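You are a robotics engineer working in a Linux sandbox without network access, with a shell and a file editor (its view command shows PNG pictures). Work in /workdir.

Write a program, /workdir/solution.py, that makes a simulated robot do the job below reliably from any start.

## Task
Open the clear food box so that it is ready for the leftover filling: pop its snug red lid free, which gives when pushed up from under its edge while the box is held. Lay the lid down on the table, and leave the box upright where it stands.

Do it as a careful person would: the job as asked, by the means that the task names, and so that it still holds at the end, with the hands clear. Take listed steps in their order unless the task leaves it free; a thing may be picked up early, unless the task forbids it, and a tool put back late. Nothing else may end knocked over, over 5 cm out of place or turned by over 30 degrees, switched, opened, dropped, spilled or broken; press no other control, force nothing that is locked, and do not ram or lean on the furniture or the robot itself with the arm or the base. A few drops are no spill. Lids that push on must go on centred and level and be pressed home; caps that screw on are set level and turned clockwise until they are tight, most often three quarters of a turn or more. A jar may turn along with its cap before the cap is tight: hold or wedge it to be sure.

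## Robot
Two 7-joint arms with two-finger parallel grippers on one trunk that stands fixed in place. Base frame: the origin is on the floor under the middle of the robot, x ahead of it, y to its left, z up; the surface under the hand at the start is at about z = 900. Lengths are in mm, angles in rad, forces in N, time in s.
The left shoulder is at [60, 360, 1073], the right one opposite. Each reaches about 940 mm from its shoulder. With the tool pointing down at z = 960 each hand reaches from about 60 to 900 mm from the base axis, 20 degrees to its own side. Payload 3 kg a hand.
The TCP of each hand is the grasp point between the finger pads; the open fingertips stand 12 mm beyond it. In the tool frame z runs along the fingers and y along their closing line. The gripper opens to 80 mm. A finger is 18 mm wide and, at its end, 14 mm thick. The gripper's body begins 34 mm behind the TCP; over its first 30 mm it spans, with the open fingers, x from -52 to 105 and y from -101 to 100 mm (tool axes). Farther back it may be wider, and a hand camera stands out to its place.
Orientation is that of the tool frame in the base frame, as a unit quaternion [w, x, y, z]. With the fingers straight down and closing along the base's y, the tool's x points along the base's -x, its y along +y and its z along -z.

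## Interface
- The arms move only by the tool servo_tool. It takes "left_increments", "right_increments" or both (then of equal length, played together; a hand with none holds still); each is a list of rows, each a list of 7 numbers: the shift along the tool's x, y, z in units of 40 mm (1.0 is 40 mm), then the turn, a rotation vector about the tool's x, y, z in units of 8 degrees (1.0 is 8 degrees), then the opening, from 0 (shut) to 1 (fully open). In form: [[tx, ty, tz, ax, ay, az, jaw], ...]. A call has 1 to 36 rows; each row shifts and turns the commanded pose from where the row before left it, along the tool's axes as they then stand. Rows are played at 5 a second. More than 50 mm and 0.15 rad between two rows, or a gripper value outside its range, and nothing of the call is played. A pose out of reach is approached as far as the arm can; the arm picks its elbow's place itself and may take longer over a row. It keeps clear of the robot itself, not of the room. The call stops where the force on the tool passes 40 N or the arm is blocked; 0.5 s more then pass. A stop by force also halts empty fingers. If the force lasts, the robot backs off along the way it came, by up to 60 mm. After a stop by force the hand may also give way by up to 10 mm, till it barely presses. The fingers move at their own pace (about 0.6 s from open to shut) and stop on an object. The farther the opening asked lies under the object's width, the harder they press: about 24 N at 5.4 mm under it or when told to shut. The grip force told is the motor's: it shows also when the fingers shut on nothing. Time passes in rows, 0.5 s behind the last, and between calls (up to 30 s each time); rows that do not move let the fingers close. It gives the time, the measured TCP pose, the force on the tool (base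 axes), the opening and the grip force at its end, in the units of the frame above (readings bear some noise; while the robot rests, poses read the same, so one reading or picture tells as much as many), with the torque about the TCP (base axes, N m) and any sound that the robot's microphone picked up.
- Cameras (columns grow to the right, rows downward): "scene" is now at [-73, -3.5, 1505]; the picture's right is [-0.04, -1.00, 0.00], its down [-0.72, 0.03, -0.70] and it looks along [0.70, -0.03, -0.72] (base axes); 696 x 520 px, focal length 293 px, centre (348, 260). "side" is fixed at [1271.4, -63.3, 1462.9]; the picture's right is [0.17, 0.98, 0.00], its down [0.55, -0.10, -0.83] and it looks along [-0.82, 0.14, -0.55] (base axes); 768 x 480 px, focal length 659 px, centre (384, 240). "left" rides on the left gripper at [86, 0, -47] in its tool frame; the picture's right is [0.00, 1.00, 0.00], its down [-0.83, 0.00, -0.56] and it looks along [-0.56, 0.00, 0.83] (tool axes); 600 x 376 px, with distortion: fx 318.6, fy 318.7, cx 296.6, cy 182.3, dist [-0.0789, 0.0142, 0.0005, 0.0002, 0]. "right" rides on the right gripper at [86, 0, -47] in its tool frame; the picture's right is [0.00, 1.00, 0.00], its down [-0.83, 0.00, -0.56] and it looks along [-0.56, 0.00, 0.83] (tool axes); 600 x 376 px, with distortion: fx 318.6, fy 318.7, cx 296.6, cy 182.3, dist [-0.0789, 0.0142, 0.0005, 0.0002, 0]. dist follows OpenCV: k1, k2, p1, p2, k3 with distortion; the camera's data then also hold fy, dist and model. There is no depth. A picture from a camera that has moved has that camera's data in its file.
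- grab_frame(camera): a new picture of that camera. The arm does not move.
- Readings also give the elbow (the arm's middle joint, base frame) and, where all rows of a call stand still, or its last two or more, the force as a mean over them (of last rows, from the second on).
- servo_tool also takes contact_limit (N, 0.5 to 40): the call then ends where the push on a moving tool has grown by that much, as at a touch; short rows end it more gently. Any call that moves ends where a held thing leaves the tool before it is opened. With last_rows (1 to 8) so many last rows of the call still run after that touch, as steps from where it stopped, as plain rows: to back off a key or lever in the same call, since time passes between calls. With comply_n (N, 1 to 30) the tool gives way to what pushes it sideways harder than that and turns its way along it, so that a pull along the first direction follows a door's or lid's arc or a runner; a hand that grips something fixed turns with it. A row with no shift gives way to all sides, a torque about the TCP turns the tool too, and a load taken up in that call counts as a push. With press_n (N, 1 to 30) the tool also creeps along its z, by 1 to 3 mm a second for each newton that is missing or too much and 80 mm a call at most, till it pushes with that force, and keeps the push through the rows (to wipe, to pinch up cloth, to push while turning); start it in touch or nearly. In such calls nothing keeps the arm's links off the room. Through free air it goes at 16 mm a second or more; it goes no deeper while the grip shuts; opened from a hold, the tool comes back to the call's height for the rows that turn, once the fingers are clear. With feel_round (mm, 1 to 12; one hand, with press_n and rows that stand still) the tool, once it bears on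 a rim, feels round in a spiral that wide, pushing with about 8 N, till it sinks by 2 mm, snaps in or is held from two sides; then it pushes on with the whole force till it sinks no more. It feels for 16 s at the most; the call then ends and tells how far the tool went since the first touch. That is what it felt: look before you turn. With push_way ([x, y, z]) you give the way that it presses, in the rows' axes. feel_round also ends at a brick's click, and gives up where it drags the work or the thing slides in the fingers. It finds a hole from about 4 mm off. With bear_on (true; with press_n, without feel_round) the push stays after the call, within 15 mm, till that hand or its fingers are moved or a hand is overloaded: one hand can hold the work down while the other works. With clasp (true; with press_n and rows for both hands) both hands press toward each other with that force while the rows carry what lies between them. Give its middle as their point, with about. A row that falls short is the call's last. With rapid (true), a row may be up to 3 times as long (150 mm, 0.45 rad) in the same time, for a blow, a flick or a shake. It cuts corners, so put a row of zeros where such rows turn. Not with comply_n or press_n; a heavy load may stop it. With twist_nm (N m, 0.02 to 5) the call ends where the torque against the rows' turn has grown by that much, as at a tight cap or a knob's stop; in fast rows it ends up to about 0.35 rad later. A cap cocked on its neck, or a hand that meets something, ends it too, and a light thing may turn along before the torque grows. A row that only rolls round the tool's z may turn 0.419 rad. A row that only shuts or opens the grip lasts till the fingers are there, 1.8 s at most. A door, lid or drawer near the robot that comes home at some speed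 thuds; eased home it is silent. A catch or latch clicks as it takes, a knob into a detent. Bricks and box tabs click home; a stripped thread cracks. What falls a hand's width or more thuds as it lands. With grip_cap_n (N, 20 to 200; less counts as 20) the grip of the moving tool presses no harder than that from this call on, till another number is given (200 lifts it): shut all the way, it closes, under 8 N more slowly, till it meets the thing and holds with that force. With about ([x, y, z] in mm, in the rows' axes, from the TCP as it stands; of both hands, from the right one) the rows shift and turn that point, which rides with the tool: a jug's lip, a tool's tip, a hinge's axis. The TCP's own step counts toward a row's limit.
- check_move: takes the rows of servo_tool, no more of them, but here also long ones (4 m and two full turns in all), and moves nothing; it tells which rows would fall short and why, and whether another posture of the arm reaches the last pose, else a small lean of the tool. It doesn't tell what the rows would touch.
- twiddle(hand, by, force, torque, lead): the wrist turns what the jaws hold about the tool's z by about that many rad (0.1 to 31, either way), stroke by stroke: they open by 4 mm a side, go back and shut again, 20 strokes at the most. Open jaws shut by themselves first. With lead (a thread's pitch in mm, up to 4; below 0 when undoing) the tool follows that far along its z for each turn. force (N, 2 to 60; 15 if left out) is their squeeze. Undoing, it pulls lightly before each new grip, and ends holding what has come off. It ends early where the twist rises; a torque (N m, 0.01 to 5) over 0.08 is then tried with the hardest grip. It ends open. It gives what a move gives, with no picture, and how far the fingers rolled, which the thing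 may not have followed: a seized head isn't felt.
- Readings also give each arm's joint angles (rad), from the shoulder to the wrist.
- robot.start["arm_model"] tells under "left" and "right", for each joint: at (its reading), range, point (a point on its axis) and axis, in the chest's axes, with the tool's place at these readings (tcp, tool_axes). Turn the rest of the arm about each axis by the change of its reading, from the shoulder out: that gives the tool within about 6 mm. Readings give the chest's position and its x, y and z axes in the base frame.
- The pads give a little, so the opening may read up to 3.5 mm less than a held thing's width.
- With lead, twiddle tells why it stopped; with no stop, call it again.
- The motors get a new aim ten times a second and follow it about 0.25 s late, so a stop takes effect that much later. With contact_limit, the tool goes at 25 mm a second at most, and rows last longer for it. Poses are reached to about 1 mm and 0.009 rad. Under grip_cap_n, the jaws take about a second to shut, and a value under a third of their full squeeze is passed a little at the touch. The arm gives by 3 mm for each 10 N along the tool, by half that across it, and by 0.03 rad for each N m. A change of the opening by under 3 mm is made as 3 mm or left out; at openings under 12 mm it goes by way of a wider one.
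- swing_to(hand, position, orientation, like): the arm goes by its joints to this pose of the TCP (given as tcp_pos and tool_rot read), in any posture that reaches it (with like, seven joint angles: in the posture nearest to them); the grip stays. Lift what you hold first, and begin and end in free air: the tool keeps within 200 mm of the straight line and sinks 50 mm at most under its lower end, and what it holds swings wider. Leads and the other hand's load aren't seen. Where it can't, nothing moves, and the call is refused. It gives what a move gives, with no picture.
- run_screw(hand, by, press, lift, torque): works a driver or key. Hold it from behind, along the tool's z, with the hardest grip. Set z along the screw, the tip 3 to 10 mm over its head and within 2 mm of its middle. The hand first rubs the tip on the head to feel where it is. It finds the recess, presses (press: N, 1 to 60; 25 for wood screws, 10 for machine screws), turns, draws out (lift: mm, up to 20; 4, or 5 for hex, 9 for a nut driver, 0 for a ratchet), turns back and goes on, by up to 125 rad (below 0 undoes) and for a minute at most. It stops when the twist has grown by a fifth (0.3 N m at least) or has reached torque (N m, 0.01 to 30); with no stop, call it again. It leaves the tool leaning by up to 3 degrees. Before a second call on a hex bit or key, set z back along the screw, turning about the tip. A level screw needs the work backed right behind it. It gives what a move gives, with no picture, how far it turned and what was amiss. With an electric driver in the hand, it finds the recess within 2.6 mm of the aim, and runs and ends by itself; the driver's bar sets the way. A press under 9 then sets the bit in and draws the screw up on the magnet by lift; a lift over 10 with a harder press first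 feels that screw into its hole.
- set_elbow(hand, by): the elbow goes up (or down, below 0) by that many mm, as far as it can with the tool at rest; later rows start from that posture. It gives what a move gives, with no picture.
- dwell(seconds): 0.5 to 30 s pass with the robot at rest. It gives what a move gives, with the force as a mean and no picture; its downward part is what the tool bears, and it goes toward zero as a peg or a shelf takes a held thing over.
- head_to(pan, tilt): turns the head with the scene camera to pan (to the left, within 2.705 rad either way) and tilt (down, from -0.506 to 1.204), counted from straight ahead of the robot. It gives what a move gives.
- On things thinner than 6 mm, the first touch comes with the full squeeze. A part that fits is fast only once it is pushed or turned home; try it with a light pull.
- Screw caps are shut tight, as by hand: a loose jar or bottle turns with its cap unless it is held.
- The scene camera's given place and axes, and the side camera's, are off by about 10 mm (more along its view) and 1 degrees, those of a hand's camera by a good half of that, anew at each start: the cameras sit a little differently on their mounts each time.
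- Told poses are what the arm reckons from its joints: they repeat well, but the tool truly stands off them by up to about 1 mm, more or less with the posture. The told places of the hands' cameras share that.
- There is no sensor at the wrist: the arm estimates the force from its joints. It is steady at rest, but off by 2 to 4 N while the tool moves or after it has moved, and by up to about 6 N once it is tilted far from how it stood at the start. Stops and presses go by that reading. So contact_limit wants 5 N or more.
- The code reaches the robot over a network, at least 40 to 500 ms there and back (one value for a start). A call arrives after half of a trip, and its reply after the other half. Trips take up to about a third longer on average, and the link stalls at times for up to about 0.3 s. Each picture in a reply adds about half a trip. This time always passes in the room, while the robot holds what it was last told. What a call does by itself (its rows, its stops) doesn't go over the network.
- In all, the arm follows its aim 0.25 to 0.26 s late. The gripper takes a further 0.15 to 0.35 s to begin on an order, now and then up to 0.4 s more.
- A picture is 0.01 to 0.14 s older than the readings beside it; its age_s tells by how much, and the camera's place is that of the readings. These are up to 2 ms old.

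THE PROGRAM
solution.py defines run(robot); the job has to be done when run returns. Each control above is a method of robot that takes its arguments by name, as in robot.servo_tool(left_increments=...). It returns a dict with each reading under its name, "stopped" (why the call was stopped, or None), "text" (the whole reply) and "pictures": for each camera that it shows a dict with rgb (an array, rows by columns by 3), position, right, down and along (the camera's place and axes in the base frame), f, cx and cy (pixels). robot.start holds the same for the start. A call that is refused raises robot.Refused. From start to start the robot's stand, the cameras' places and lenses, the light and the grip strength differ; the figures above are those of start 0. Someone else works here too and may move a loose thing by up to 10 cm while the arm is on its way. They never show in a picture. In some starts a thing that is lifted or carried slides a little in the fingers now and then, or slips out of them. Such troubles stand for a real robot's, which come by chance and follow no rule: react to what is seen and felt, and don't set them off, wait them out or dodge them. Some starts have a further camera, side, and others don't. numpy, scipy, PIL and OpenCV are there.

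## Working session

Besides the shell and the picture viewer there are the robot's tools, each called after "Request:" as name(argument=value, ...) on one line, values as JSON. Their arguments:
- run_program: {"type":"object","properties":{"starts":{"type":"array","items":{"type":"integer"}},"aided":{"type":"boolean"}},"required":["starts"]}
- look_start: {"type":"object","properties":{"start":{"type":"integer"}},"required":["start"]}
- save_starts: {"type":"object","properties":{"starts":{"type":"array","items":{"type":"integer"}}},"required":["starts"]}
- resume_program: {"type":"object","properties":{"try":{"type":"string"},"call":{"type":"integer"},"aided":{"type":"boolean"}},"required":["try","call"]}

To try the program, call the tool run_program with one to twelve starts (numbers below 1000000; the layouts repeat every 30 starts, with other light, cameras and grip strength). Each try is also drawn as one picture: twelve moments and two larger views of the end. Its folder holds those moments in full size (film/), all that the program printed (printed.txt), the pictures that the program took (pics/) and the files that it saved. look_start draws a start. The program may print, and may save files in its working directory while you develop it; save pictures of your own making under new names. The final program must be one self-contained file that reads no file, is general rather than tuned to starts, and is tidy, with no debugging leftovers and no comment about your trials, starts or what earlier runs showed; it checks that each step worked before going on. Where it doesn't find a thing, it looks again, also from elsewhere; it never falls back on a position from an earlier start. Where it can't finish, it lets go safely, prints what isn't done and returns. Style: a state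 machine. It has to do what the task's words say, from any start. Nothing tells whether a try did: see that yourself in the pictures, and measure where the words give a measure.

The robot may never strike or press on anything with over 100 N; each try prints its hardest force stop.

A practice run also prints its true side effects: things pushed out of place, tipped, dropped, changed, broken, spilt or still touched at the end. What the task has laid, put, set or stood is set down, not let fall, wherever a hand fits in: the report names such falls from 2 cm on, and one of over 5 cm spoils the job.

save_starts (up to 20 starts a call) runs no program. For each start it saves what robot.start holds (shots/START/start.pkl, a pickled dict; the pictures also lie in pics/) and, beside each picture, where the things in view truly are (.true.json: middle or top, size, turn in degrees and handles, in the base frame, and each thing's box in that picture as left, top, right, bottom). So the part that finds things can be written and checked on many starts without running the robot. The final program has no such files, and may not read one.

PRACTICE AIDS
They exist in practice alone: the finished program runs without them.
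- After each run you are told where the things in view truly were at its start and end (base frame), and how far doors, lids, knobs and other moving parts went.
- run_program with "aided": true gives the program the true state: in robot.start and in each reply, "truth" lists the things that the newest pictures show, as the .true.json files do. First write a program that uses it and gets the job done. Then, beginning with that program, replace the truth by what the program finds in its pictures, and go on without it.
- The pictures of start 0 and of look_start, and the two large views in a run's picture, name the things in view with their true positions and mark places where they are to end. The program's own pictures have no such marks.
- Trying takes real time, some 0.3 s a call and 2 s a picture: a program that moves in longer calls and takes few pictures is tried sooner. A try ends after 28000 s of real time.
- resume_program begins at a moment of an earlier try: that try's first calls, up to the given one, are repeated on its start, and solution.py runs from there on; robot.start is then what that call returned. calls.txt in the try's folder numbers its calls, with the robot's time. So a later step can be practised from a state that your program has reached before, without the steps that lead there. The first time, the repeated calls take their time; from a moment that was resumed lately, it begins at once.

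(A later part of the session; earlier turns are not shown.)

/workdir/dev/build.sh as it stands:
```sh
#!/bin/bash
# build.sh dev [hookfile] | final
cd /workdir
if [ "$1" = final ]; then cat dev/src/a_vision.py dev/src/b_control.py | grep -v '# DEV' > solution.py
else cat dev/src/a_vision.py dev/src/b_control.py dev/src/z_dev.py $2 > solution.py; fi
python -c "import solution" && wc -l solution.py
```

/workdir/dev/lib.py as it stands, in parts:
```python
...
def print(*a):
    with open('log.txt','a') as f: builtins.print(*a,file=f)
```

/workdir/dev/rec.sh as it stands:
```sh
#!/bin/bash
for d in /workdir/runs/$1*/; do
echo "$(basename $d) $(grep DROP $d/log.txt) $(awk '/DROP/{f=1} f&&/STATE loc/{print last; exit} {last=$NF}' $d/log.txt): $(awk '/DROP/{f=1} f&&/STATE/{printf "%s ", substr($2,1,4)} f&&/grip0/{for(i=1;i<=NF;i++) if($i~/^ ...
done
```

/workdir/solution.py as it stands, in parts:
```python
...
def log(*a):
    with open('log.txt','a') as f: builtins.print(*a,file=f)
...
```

```bash
cd /workdir && dev/rec.sh 031 | cut -c1-200; dev/build.sh final && grep -n "def locate_lid" -A62 solution.py && awk 'length>112' solution.py | wc -l
```

```text
031_start13 DROP at 0.25 -0.48]: (op0.0) loca fetc (op10.9) carr lay_ loca chec | food[830,0,930]y-1t0 lid[716,40,913]y0t3  END True True True
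031_start8 DROP at 0.28 -0.22]: (op0.0) loca fetc (op12.0) carr lay_ loca chec | food[780,0,930]y0t0 lid[664,40,913]y1t3  END True True True
031_start9 DROP at 0.5 -0.16]: (op0.0) loca fetc (op10.6) carr lay_ loca chec | food[781,50,930]y0t0 lid[665,92,913]y0t3  END True True True
1011 solution.py
880:    def locate_lid(self):
881-        """Sees where the lid is now, from several places if need be, and goes on from there."""
882-        hand = self.opener
883-        for shift in SURVEY_SHIFTS:
884-            hand.move(self.survey_pose(np.add(shift, (0, -60, -30))))
885-            view = hand.look()
886-            lid = hand.eye.find(view, [self.lid], self.table_z + np.array([4, LID_SEAT, 30]), loose=True)
887-            if lid is not None:
888-                break
889-        else:
890-            return self.give_up
891-        self.lid = hand.eye.refine(view, facing_away(lid), loose=True)
892-        ahead, _, height = (inverse(self.box) @ self.lid)[:3, 3]
893-        level = tilt_of(self.lid) < 9
894-        self.laid = level and height < 14
895-        if self.laid:
896-            self.popped = True
897-            if self.fall < GENTLE_FALL or self.visits.get(self.fetch_lid) == self.FETCHES:
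898-                return self.check_box
899-        elif level and height > LID_SEAT - 8 and ahead < 8 and self.box_is_held():
900-            return self.pinch_lid
901-        return self.fetch_lid if self.popped else self.back_off
902-
903-    def fetch_lid(self):
904-        """Takes a lid that has slipped by its rim, looking at each stage, and lifts it."""
905-        hand = self.opener
906-        self.leave_box()
907-        lid = hand.measure_lid(self.lid, loose=True)
908-        if lid is None:
909-            return self.locate_lid
910-        self.lid = lid
911-        grips = [grip for grip in RIM_GRIPS if self.is_handy(self.rim_pose(*grip))]
912-        if not grips:
913-            return self.check_box
914-        grip = grips[(self.visits[self.fetch_lid] - 1) % len(grips)]
915-        hand.asked = RIM_OPENING
916-        for offset in RIM_STAGES:
917-            hand.move(self.rim_pose(*grip) @ frame(offset), contact_limit=15)
918-            lid = hand.measure_lid(self.lid, loose=True)
919-            if lid is None or not np.less(gap(self.lid, lid), (25, 15)).all():
920-                return self.locate_lid
921-            self.lid = lid
922-        if not hand.place(backed(self.rim_pose(*grip), 12), 10):
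923-            return self.locate_lid
924-        hand.move(self.rim_pose(*grip), step=3, contact_limit=6)
925-        hand.grip(0)
926-        if RIM_RANGE[0] < hand.opening < RIM_RANGE[1]:
927-            self.lid_in_hand = inverse(hand.pose) @ self.lid
928-            in_front = all((inverse(self.box) @ pose)[0, 3] < -50 for pose in (self.lid, self.spot))
929-            self.fall = max(self.held_height(), 0 if in_front else BOX_TOP) + 15
930-            hand.move(raised(hand.pose, self.fall - self.held_height()), step=6, contact_limit=15)
931-            if hand.holds:
932-                self.check_grip()
933-                return self.carry_lid
934-        self.leave_lid()
935-        return self.locate_lid
936-
937-    def check_box(self):
938-        """Lets go of the box and sees that it stands open where it stood."""
939-        self.leave_box()
940-        hand = self.holder
941-        for stage in (HOLD_STAGES[0], (150, 150), (210, 230)):
942-            hand.move(self.hold_pose(*stage))
0
```

```bash
cd /workdir && sed -i 's/self.visits.get(self.fetch_lid) == self.FETCHES/self.visits.get(self.fetch_lid, 0) >= self.FETCHES/' dev/src/b_control.py && dev/build.sh final && grep -c "DEV\|log(\*" solution.py; cp solution.py dev/final_v3.py
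```

```text
1011 solution.py
0
```

Request:
run_program(starts=[500,501,502,503,504,505,506,507,508,509,510,511])

```text
start 500: the program ran to its end; ended at 68 s after 57 calls; force stops 0; side effects: none; picture: runs/032_start500/film.png
truly, at the start (base frame, mm): food box middle [780.0, 0.0, 930.0], turned -90.0 degrees; lid middle [780.0, 0.0, 959.0], turned -90.0 degrees
truly, at the end (base frame, mm): food box middle [780.0, 1.0, 930.0], turned -90.0 degrees; lid middle [662.0, 42.0, 913.0], turned -91.0 degrees; right table drawer middle [829.0, -300.0, 778.0], slid to 0.0 (shut 0.0, open 360.0); stained baking tray middle [1089.0, -360.0, 912.0], turned -89.0 degrees; glass mixing bowl middle [1102.0, 2.0, 951.0], turned -90.0 degrees; pumpkin filling middle [1098.0, 1.0, 932.0]; left table drawer middle [829.0, 300.0, 778.0], slid to 0.0 (shut 0.0, open 360.0); burnt pumpkin scrap middle [1182.0, -226.0, 904.0], turned -90.0 degrees
truly, parts that move: right table drawer slides from 0 (shut) to 360 (open) mm: 0 at the start, 0 to 0 on the way, 0 at the end; left table drawer slides from 0 (shut) to 360 (open) mm: 0 at the start, 0 to 0 on the way, 0 at the end
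Done: the box stands open in its place and its lid lies on the table.

start 501: the program ran to its end; ended at 68 s after 56 calls; force stops 0; side effects: none; picture: runs/032_start501/film.png
truly, at the start (base frame, mm): food box middle [830.0, 0.0, 930.0], turned -90.0 degrees; lid middle [830.0, 0.0, 959.0], turned -90.0 degrees
truly, at the end (base frame, mm): food box middle [830.0, 0.0, 930.0], turned -90.0 degrees; lid middle [711.0, 79.0, 913.0], turned -91.0 degrees; right table drawer middle [879.0, -300.0, 778.0], slid to 0.0 (shut 0.0, open 360.0); stained baking tray middle [1139.0, -360.0, 912.0], turned -89.0 degrees; glass mixing bowl middle [1152.0, 2.0, 951.0], turned -90.0 degrees; pumpkin filling middle [1148.0, 1.0, 932.0]; left table drawer middle [879.0, 300.0, 778.0], slid to 0.0 (shut 0.0, open 360.0); burnt pumpkin scrap middle [1232.0, -226.0, 904.0], turned -90.0 degrees
truly, parts that move: right table drawer slides from 0 (shut) to 360 (open) mm: 0 at the start, 0 to 0 on the way, 0 at the end; left table drawer slides from 0 (shut) to 360 (open) mm: 0 at the start, 0 to 0 on the way, 0 at the end
Done: the box stands open in its place and its lid lies on the table.

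start 502: the program ran to its end; ended at 84 s after 58 calls; force stops 0; side effects: none; picture: runs/032_start502/film.png
truly, at the start (base frame, mm): food box middle [780.0, 0.0, 930.0], turned -90.0 degrees; lid middle [780.0, 0.0, 959.0], turned -90.0 degrees
truly, at the end (base frame, mm): food box middle [781.0, 1.0, 930.0], turned -90.0 degrees; lid middle [669.0, 71.0, 913.0], turned -90.0 degrees; right table drawer middle [829.0, -300.0, 778.0], slid to 0.0 (shut 0.0, open 360.0); stained baking tray middle [1089.0, -360.0, 912.0], turned -89.0 degrees; glass mixing bowl middle [1102.0, 2.0, 951.0], turned -90.0 degrees; pumpkin filling middle [1098.0, 1.0, 932.0]; left table drawer middle [829.0, 300.0, 778.0], slid to 0.0 (shut 0.0, open 360.0); burnt pumpkin scrap middle [1182.0, -226.0, 904.0], turned -90.0 degrees
truly, parts that move: right table drawer slides from 0 (shut) to 360 (open) mm: 0 at the start, 0 to 0 on the way, 0 at the end; left table drawer slides from 0 (shut) to 360 (open) mm: 0 at the start, 0 to 0 on the way, 0 at the end
Done: the box stands open in its place and its lid lies on the table.

start 503: the program ran to its end; ended at 73 s after 57 calls; force stops 0; side effects: none; picture: runs/032_start503/film.png
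truly, at the start (base frame, mm): food box middle [830.0, 0.0, 930.0], turned -90.0 degrees; lid middle [830.0, 0.0, 959.0], turned -90.0 degrees; right table drawer middle [879.0, -300.0, 778.0], slid to 0.0 (shut 0.0, open 360.0)
truly, at the end (base frame, mm): food box middle [831.0, 1.0, 930.0], turned -90.0 degrees; lid middle [714.0, 78.0, 913.0], turned -90.0 degrees; right table drawer middle [879.0, -300.0, 778.0], slid to 0.0 (shut 0.0, open 360.0); stained baking tray middle [1139.0, -360.0, 912.0], turned -89.0 degrees; glass mixing bowl middle [1152.0, 2.0, 951.0], turned -90.0 degrees; pumpkin filling middle [1148.0, 1.0, 932.0]; left table drawer middle [879.0, 300.0, 778.0], slid to 0.0 (shut 0.0, open 360.0); burnt pumpkin scrap middle [1232.0, -226.0, 904.0], turned -90.0 degrees
truly, parts that move: right table drawer slides from 0 (shut) to 360 (open) mm: 0 at the start, 0 to 0 on the way, 0 at the end; left table drawer slides from 0 (shut) to 360 (open) mm: 0 at the start, 0 to 0 on the way, 0 at the end
Done: the box stands open in its place and its lid lies on the table.

start 504: the program ran to its end; ended at 70 s after 60 calls; force stops 0; side effects: none; picture: runs/032_start504/film.png
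truly, at the start (base frame, mm): food box middle [780.0, 0.0, 930.0], turned -90.0 degrees; lid middle [780.0, 0.0, 959.0], turned -90.0 degrees; right table drawer middle [829.0, -300.0, 778.0], slid to 0.0 (shut 0.0, open 360.0)
truly, at the end (base frame, mm): food box middle [780.0, 0.0, 930.0], turned -90.0 degrees; lid middle [665.0, 69.0, 913.0], turned -91.0 degrees; right table drawer middle [829.0, -300.0, 778.0], slid to 0.0 (shut 0.0, open 360.0); stained baking tray middle [1089.0, -360.0, 912.0], turned -89.0 degrees; glass mixing bowl middle [1102.0, 2.0, 951.0], turned -90.0 degrees; pumpkin filling middle [1098.0, 1.0, 932.0]; left table drawer middle [829.0, 300.0, 778.0], slid to 0.0 (shut 0.0, open 360.0); burnt pumpkin scrap middle [1182.0, -226.0, 904.0], turned -90.0 degrees
truly, parts that move: right table drawer slides from 0 (shut) to 360 (open) mm: 0 at the start, 0 to 0 on the way, 0 at the end; left table drawer slides from 0 (shut) to 360 (open) mm: 0 at the start, 0 to 0 on the way, 0 at the end
Done: the box stands open in its place and its lid lies on the table.

start 505: the program ran to its end; ended at 81 s after 58 calls; force stops 0; side effects: none; picture: runs/032_start505/film.png
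truly, at the start (base frame, mm): food box middle [780.0, 0.0, 930.0], turned -90.0 degrees; lid middle [780.0, 0.0, 959.0], turned -90.0 degrees
truly, at the end (base frame, mm): food box middle [780.0, 0.0, 930.0], turned -90.0 degrees; lid middle [663.0, 39.0, 913.0], turned -90.0 degrees; right table drawer middle [829.0, -300.0, 778.0], slid to 0.0 (shut 0.0, open 360.0); stained baking tray middle [1089.0, -360.0, 912.0], turned -89.0 degrees; glass mixing bowl middle [1102.0, 2.0, 951.0], turned -90.0 degrees; pumpkin filling middle [1098.0, 1.0, 932.0]; left table drawer middle [829.0, 300.0, 778.0], slid to 0.0 (shut 0.0, open 360.0); burnt pumpkin scrap middle [1182.0, -226.0, 904.0], turned -90.0 degrees
truly, parts that move: right table drawer slides from 0 (shut) to 360 (open) mm: 0 at the start, 0 to 0 on the way, 0 at the end; left table drawer slides from 0 (shut) to 360 (open) mm: 0 at the start, 0 to 0 on the way, 0 at the end
Done: the box stands open in its place and its lid lies on the table.

start 506: the program ran to its end; ended at 82 s after 57 calls; force stops 0; side effects: none; picture: runs/032_start506/film.png
truly, at the start (base frame, mm): food box middle [780.0, 0.0, 930.0], turned -90.0 degrees; lid middle [780.0, 0.0, 959.0], turned -90.0 degrees; right table drawer middle [829.0, -300.0, 778.0], slid to 0.0 (shut 0.0, open 360.0)
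truly, at the end (base frame, mm): food box middle [780.0, 1.0, 930.0], turned -90.0 degrees; lid middle [664.0, 72.0, 913.0], turned -90.0 degrees; right table drawer middle [829.0, -300.0, 778.0], slid to 0.0 (shut 0.0, open 360.0); stained baking tray middle [1089.0, -360.0, 912.0], turned -89.0 degrees; glass mixing bowl middle [1102.0, 2.0, 951.0], turned -90.0 degrees; pumpkin filling middle [1098.0, 1.0, 932.0]; left table drawer middle [829.0, 300.0, 778.0], slid to 0.0 (shut 0.0, open 360.0); burnt pumpkin scrap middle [1182.0, -226.0, 904.0], turned -90.0 degrees
truly, parts that move: right table drawer slides from 0 (shut) to 360 (open) mm: 0 at the start, 0 to 0 on the way, 0 at the end; left table drawer slides from 0 (shut) to 360 (open) mm: 0 at the start, 0 to 0 on the way, 0 at the end
Done: the box stands open in its place and its lid lies on the table.

start 507: the program ran to its end; ended at 70 s after 57 calls; force stops 0; side effects: none; picture: runs/032_start507/film.png
truly, at the start (base frame, mm): food box middle [780.0, 0.0, 930.0], turned -90.0 degrees; lid middle [780.0, 0.0, 959.0], turned -90.0 degrees
truly, at the end (base frame, mm): food box middle [780.0, 0.0, 930.0], turned -90.0 degrees; lid middle [665.0, 39.0, 913.0], turned -89.0 degrees; right table drawer middle [829.0, -300.0, 778.0], slid to 0.0 (shut 0.0, open 360.0); stained baking tray middle [1089.0, -360.0, 912.0], turned -89.0 degrees; glass mixing bowl middle [1102.0, 2.0, 951.0], turned -90.0 degrees; pumpkin filling middle [1098.0, 1.0, 932.0]; left table drawer middle [829.0, 300.0, 778.0], slid to 0.0 (shut 0.0, open 360.0); burnt pumpkin scrap middle [1182.0, -226.0, 904.0], turned -90.0 degrees
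truly, parts that move: right table drawer slides from 0 (shut) to 360 (open) mm: 0 at the start, 0 to 0 on the way, 0 at the end; left table drawer slides from 0 (shut) to 360 (open) mm: 0 at the start, 0 to 0 on the way, 0 at the end
Done: the box stands open in its place and its lid lies on the table.

start 508: the program ran to its end; ended at 78 s after 60 calls; force stops 0; side effects: none; picture: runs/032_start508/film.png
truly, at the start (base frame, mm): food box middle [780.0, 0.0, 930.0], turned -90.0 degrees; lid middle [780.0, 0.0, 959.0], turned -90.0 degrees
truly, at the end (base frame, mm): food box middle [780.0, 0.0, 930.0], turned -90.0 degrees; lid middle [664.0, 80.0, 913.0], turned -90.0 degrees; right table drawer middle [829.0, -300.0, 778.0], slid to 0.0 (shut 0.0, open 360.0); stained baking tray middle [1089.0, -360.0, 912.0], turned -89.0 degrees; glass mixing bowl middle [1102.0, 2.0, 951.0], turned -90.0 degrees; pumpkin filling middle [1098.0, 1.0, 932.0]; left table drawer middle [829.0, 300.0, 778.0], slid to 0.0 (shut 0.0, open 360.0); burnt pumpkin scrap middle [1182.0, -226.0, 904.0], turned -90.0 degrees
truly, parts that move: right table drawer slides from 0 (shut) to 360 (open) mm: 0 at the start, 0 to 0 on the way, 0 at the end; left table drawer slides from 0 (shut) to 360 (open) mm: 0 at the start, 0 to 0 on the way, 0 at the end
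Done: the box stands open in its place and its lid lies on the table.

start 509: the program ran to its end; ended at 70 s after 57 calls; force stops 0; side effects: none; picture: runs/032_start509/film.png
truly, at the start (base frame, mm): food box middle [780.0, 0.0, 930.0], turned -90.0 degrees; lid middle [780.0, 0.0, 959.0], turned -90.0 degrees; left table drawer middle [829.0, 300.0, 778.0], slid to 0.0 (shut 0.0, open 360.0)
truly, at the end (base frame, mm): food box middle [780.0, 0.0, 930.0], turned -90.0 degrees; lid middle [663.0, 39.0, 913.0], turned -90.0 degrees; right table drawer middle [829.0, -300.0, 778.0], slid to 0.0 (shut 0.0, open 360.0); stained baking tray middle [1089.0, -360.0, 912.0], turned -89.0 degrees; glass mixing bowl middle [1102.0, 2.0, 951.0], turned -90.0 degrees; pumpkin filling middle [1098.0, 1.0, 932.0]; left table drawer middle [829.0, 300.0, 778.0], slid to 0.0 (shut 0.0, open 360.0); burnt pumpkin scrap middle [1182.0, -226.0, 904.0], turned -90.0 degrees
truly, parts that move: left table drawer slides from 0 (shut) to 360 (open) mm: 0 at the start, 0 to 0 on the way, 0 at the end; right table drawer slides from 0 (shut) to 360 (open) mm: 0 at the start, 0 to 0 on the way, 0 at the end
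Done: the box stands open in its place and its lid lies on the table.

start 510: the program ran to its end; ended at 91 s after 60 calls; force stops 0; side effects: none; picture: runs/032_start510/film.png
truly, at the start (base frame, mm): food box middle [780.0, 50.0, 930.0], turned -90.0 degrees; lid middle [780.0, 50.0, 959.0], turned -90.0 degrees
truly, at the end (base frame, mm): food box middle [780.0, 51.0, 930.0], turned -90.0 degrees; lid middle [665.0, 89.0, 913.0], turned -90.0 degrees; right table drawer middle [829.0, -250.0, 778.0], slid to 0.0 (shut 0.0, open 360.0); stained baking tray middle [1089.0, -310.0, 912.0], turned -89.0 degrees; glass mixing bowl middle [1102.0, 52.0, 951.0], turned -90.0 degrees; pumpkin filling middle [1098.0, 51.0, 932.0]; left table drawer middle [829.0, 350.0, 778.0], slid to 0.0 (shut 0.0, open 360.0); burnt pumpkin scrap middle [1182.0, -176.0, 904.0], turned -90.0 degrees
truly, parts that move: right table drawer slides from 0 (shut) to 360 (open) mm: 0 at the start, 0 to 0 on the way, 0 at the end; left table drawer slides from 0 (shut) to 360 (open) mm: 0 at the start, 0 to 0 on the way, 0 at the end
Done: the box stands open in its place and its lid lies on the table.

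start 511: the program ran to its end; ended at 91 s after 58 calls; force stops 0; side effects: none; picture: runs/032_start511/film.png
truly, at the start (base frame, mm): food box middle [830.0, 0.0, 930.0], turned -90.0 degrees; lid middle [830.0, 0.0, 959.0], turned -90.0 degrees
truly, at the end (base frame, mm): food box middle [831.0, 1.0, 930.0], turned -90.0 degrees; lid middle [715.0, 160.0, 913.0], turned -91.0 degrees; right table drawer middle [879.0, -300.0, 778.0], slid to 0.0 (shut 0.0, open 360.0); stained baking tray middle [1139.0, -360.0, 912.0], turned -89.0 degrees; glass mixing bowl middle [1152.0, 2.0, 951.0], turned -90.0 degrees; pumpkin filling middle [1148.0, 1.0, 932.0]; left table drawer middle [879.0, 300.0, 778.0], slid to 0.0 (shut 0.0, open 360.0); burnt pumpkin scrap middle [1232.0, -226.0, 904.0], turned -90.0 degrees
truly, parts that move: right table drawer slides from 0 (shut) to 360 (open) mm: 0 at the start, 0 to 0 on the way, 0 at the end; left table drawer slides from 0 (shut) to 360 (open) mm: 0 at the start, 0 to 0 on the way, 0 at the end
Done: the box stands open in its place and its lid lies on the table.
```

```bash
cd /workdir && python - <<'E'
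from PIL import Image, ImageDraw
import glob
W=Image.new('RGB',(1800,4*188))
for i,d in enumerate(sorted(glob.glob('runs/032_*'))):
    l=sorted(glob.glob(d+'/pics/*_left.png')); r=sorted(glob.glob(d+'/pics/*_right.png'))
    x,y=(i%3)*600,(i//3)*188
    W.paste(Image.open(l[-2]).resize((300,188)),(x,y)); W.paste(Image.open(r[-1]).resize((300,188)),(x+300,y))
    ImageDraw.Draw(W).text((x+4,y+4),d[-3:],fill='yellow')
    print(d[-3:],len(l),len(r),end=' | ')
W.save('/tmp/end.png')
E
cmp solution.py runs/032_start500/solution.py && echo same
```

```text
500 9 6 | 501 9 6 | 502 9 6 | 503 9 6 | 504 9 6 | 505 9 6 | 506 9 6 | 507 9 6 | 508 9 6 | 509 9 6 | 510 9 6 | 511 9 6 | same
```

View /tmp/end.png

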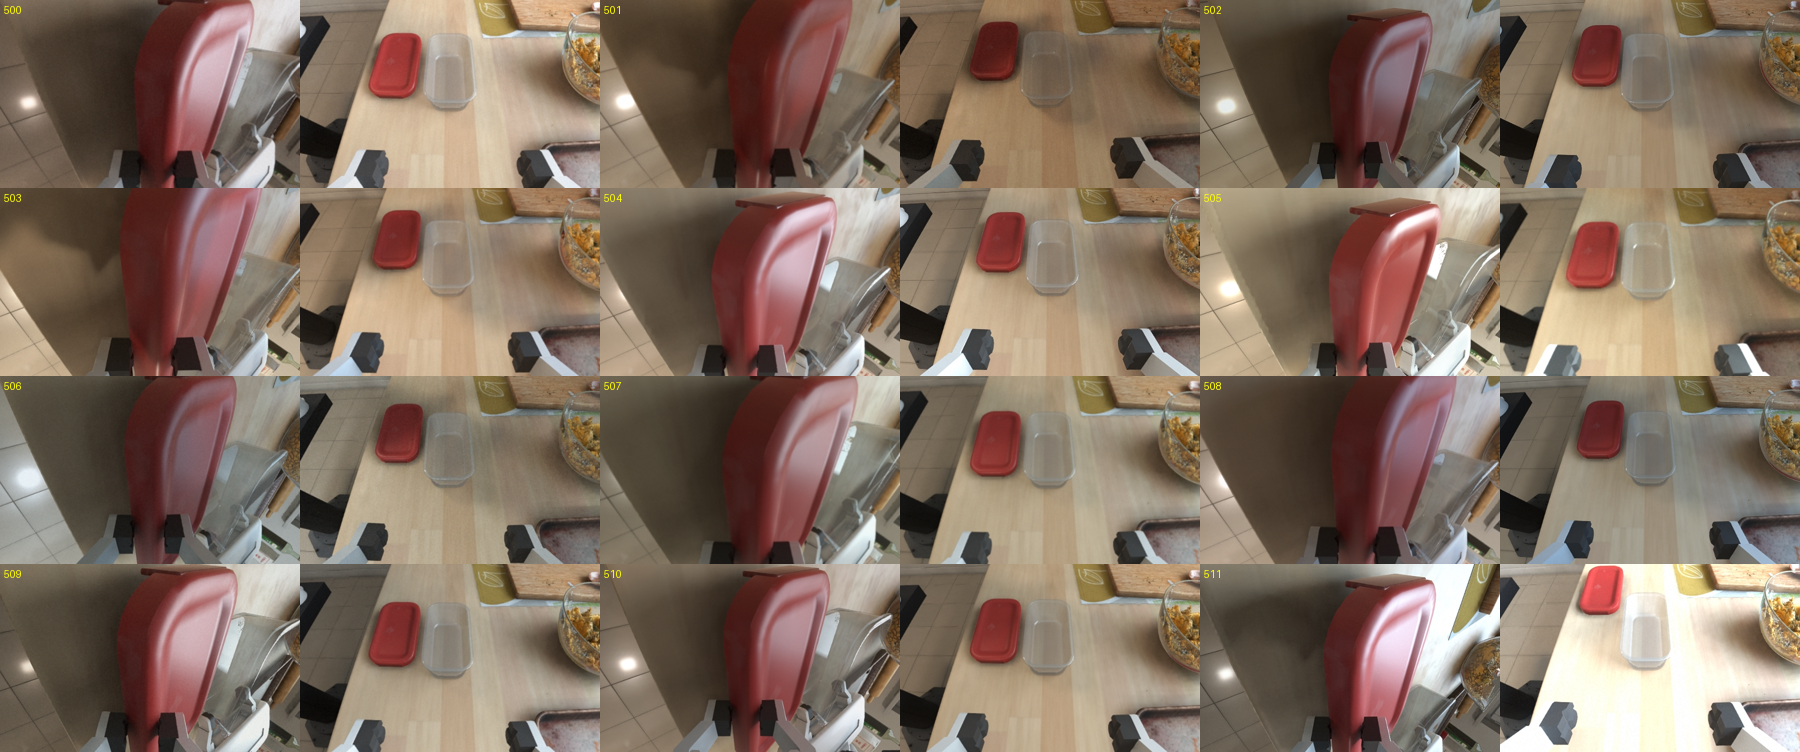

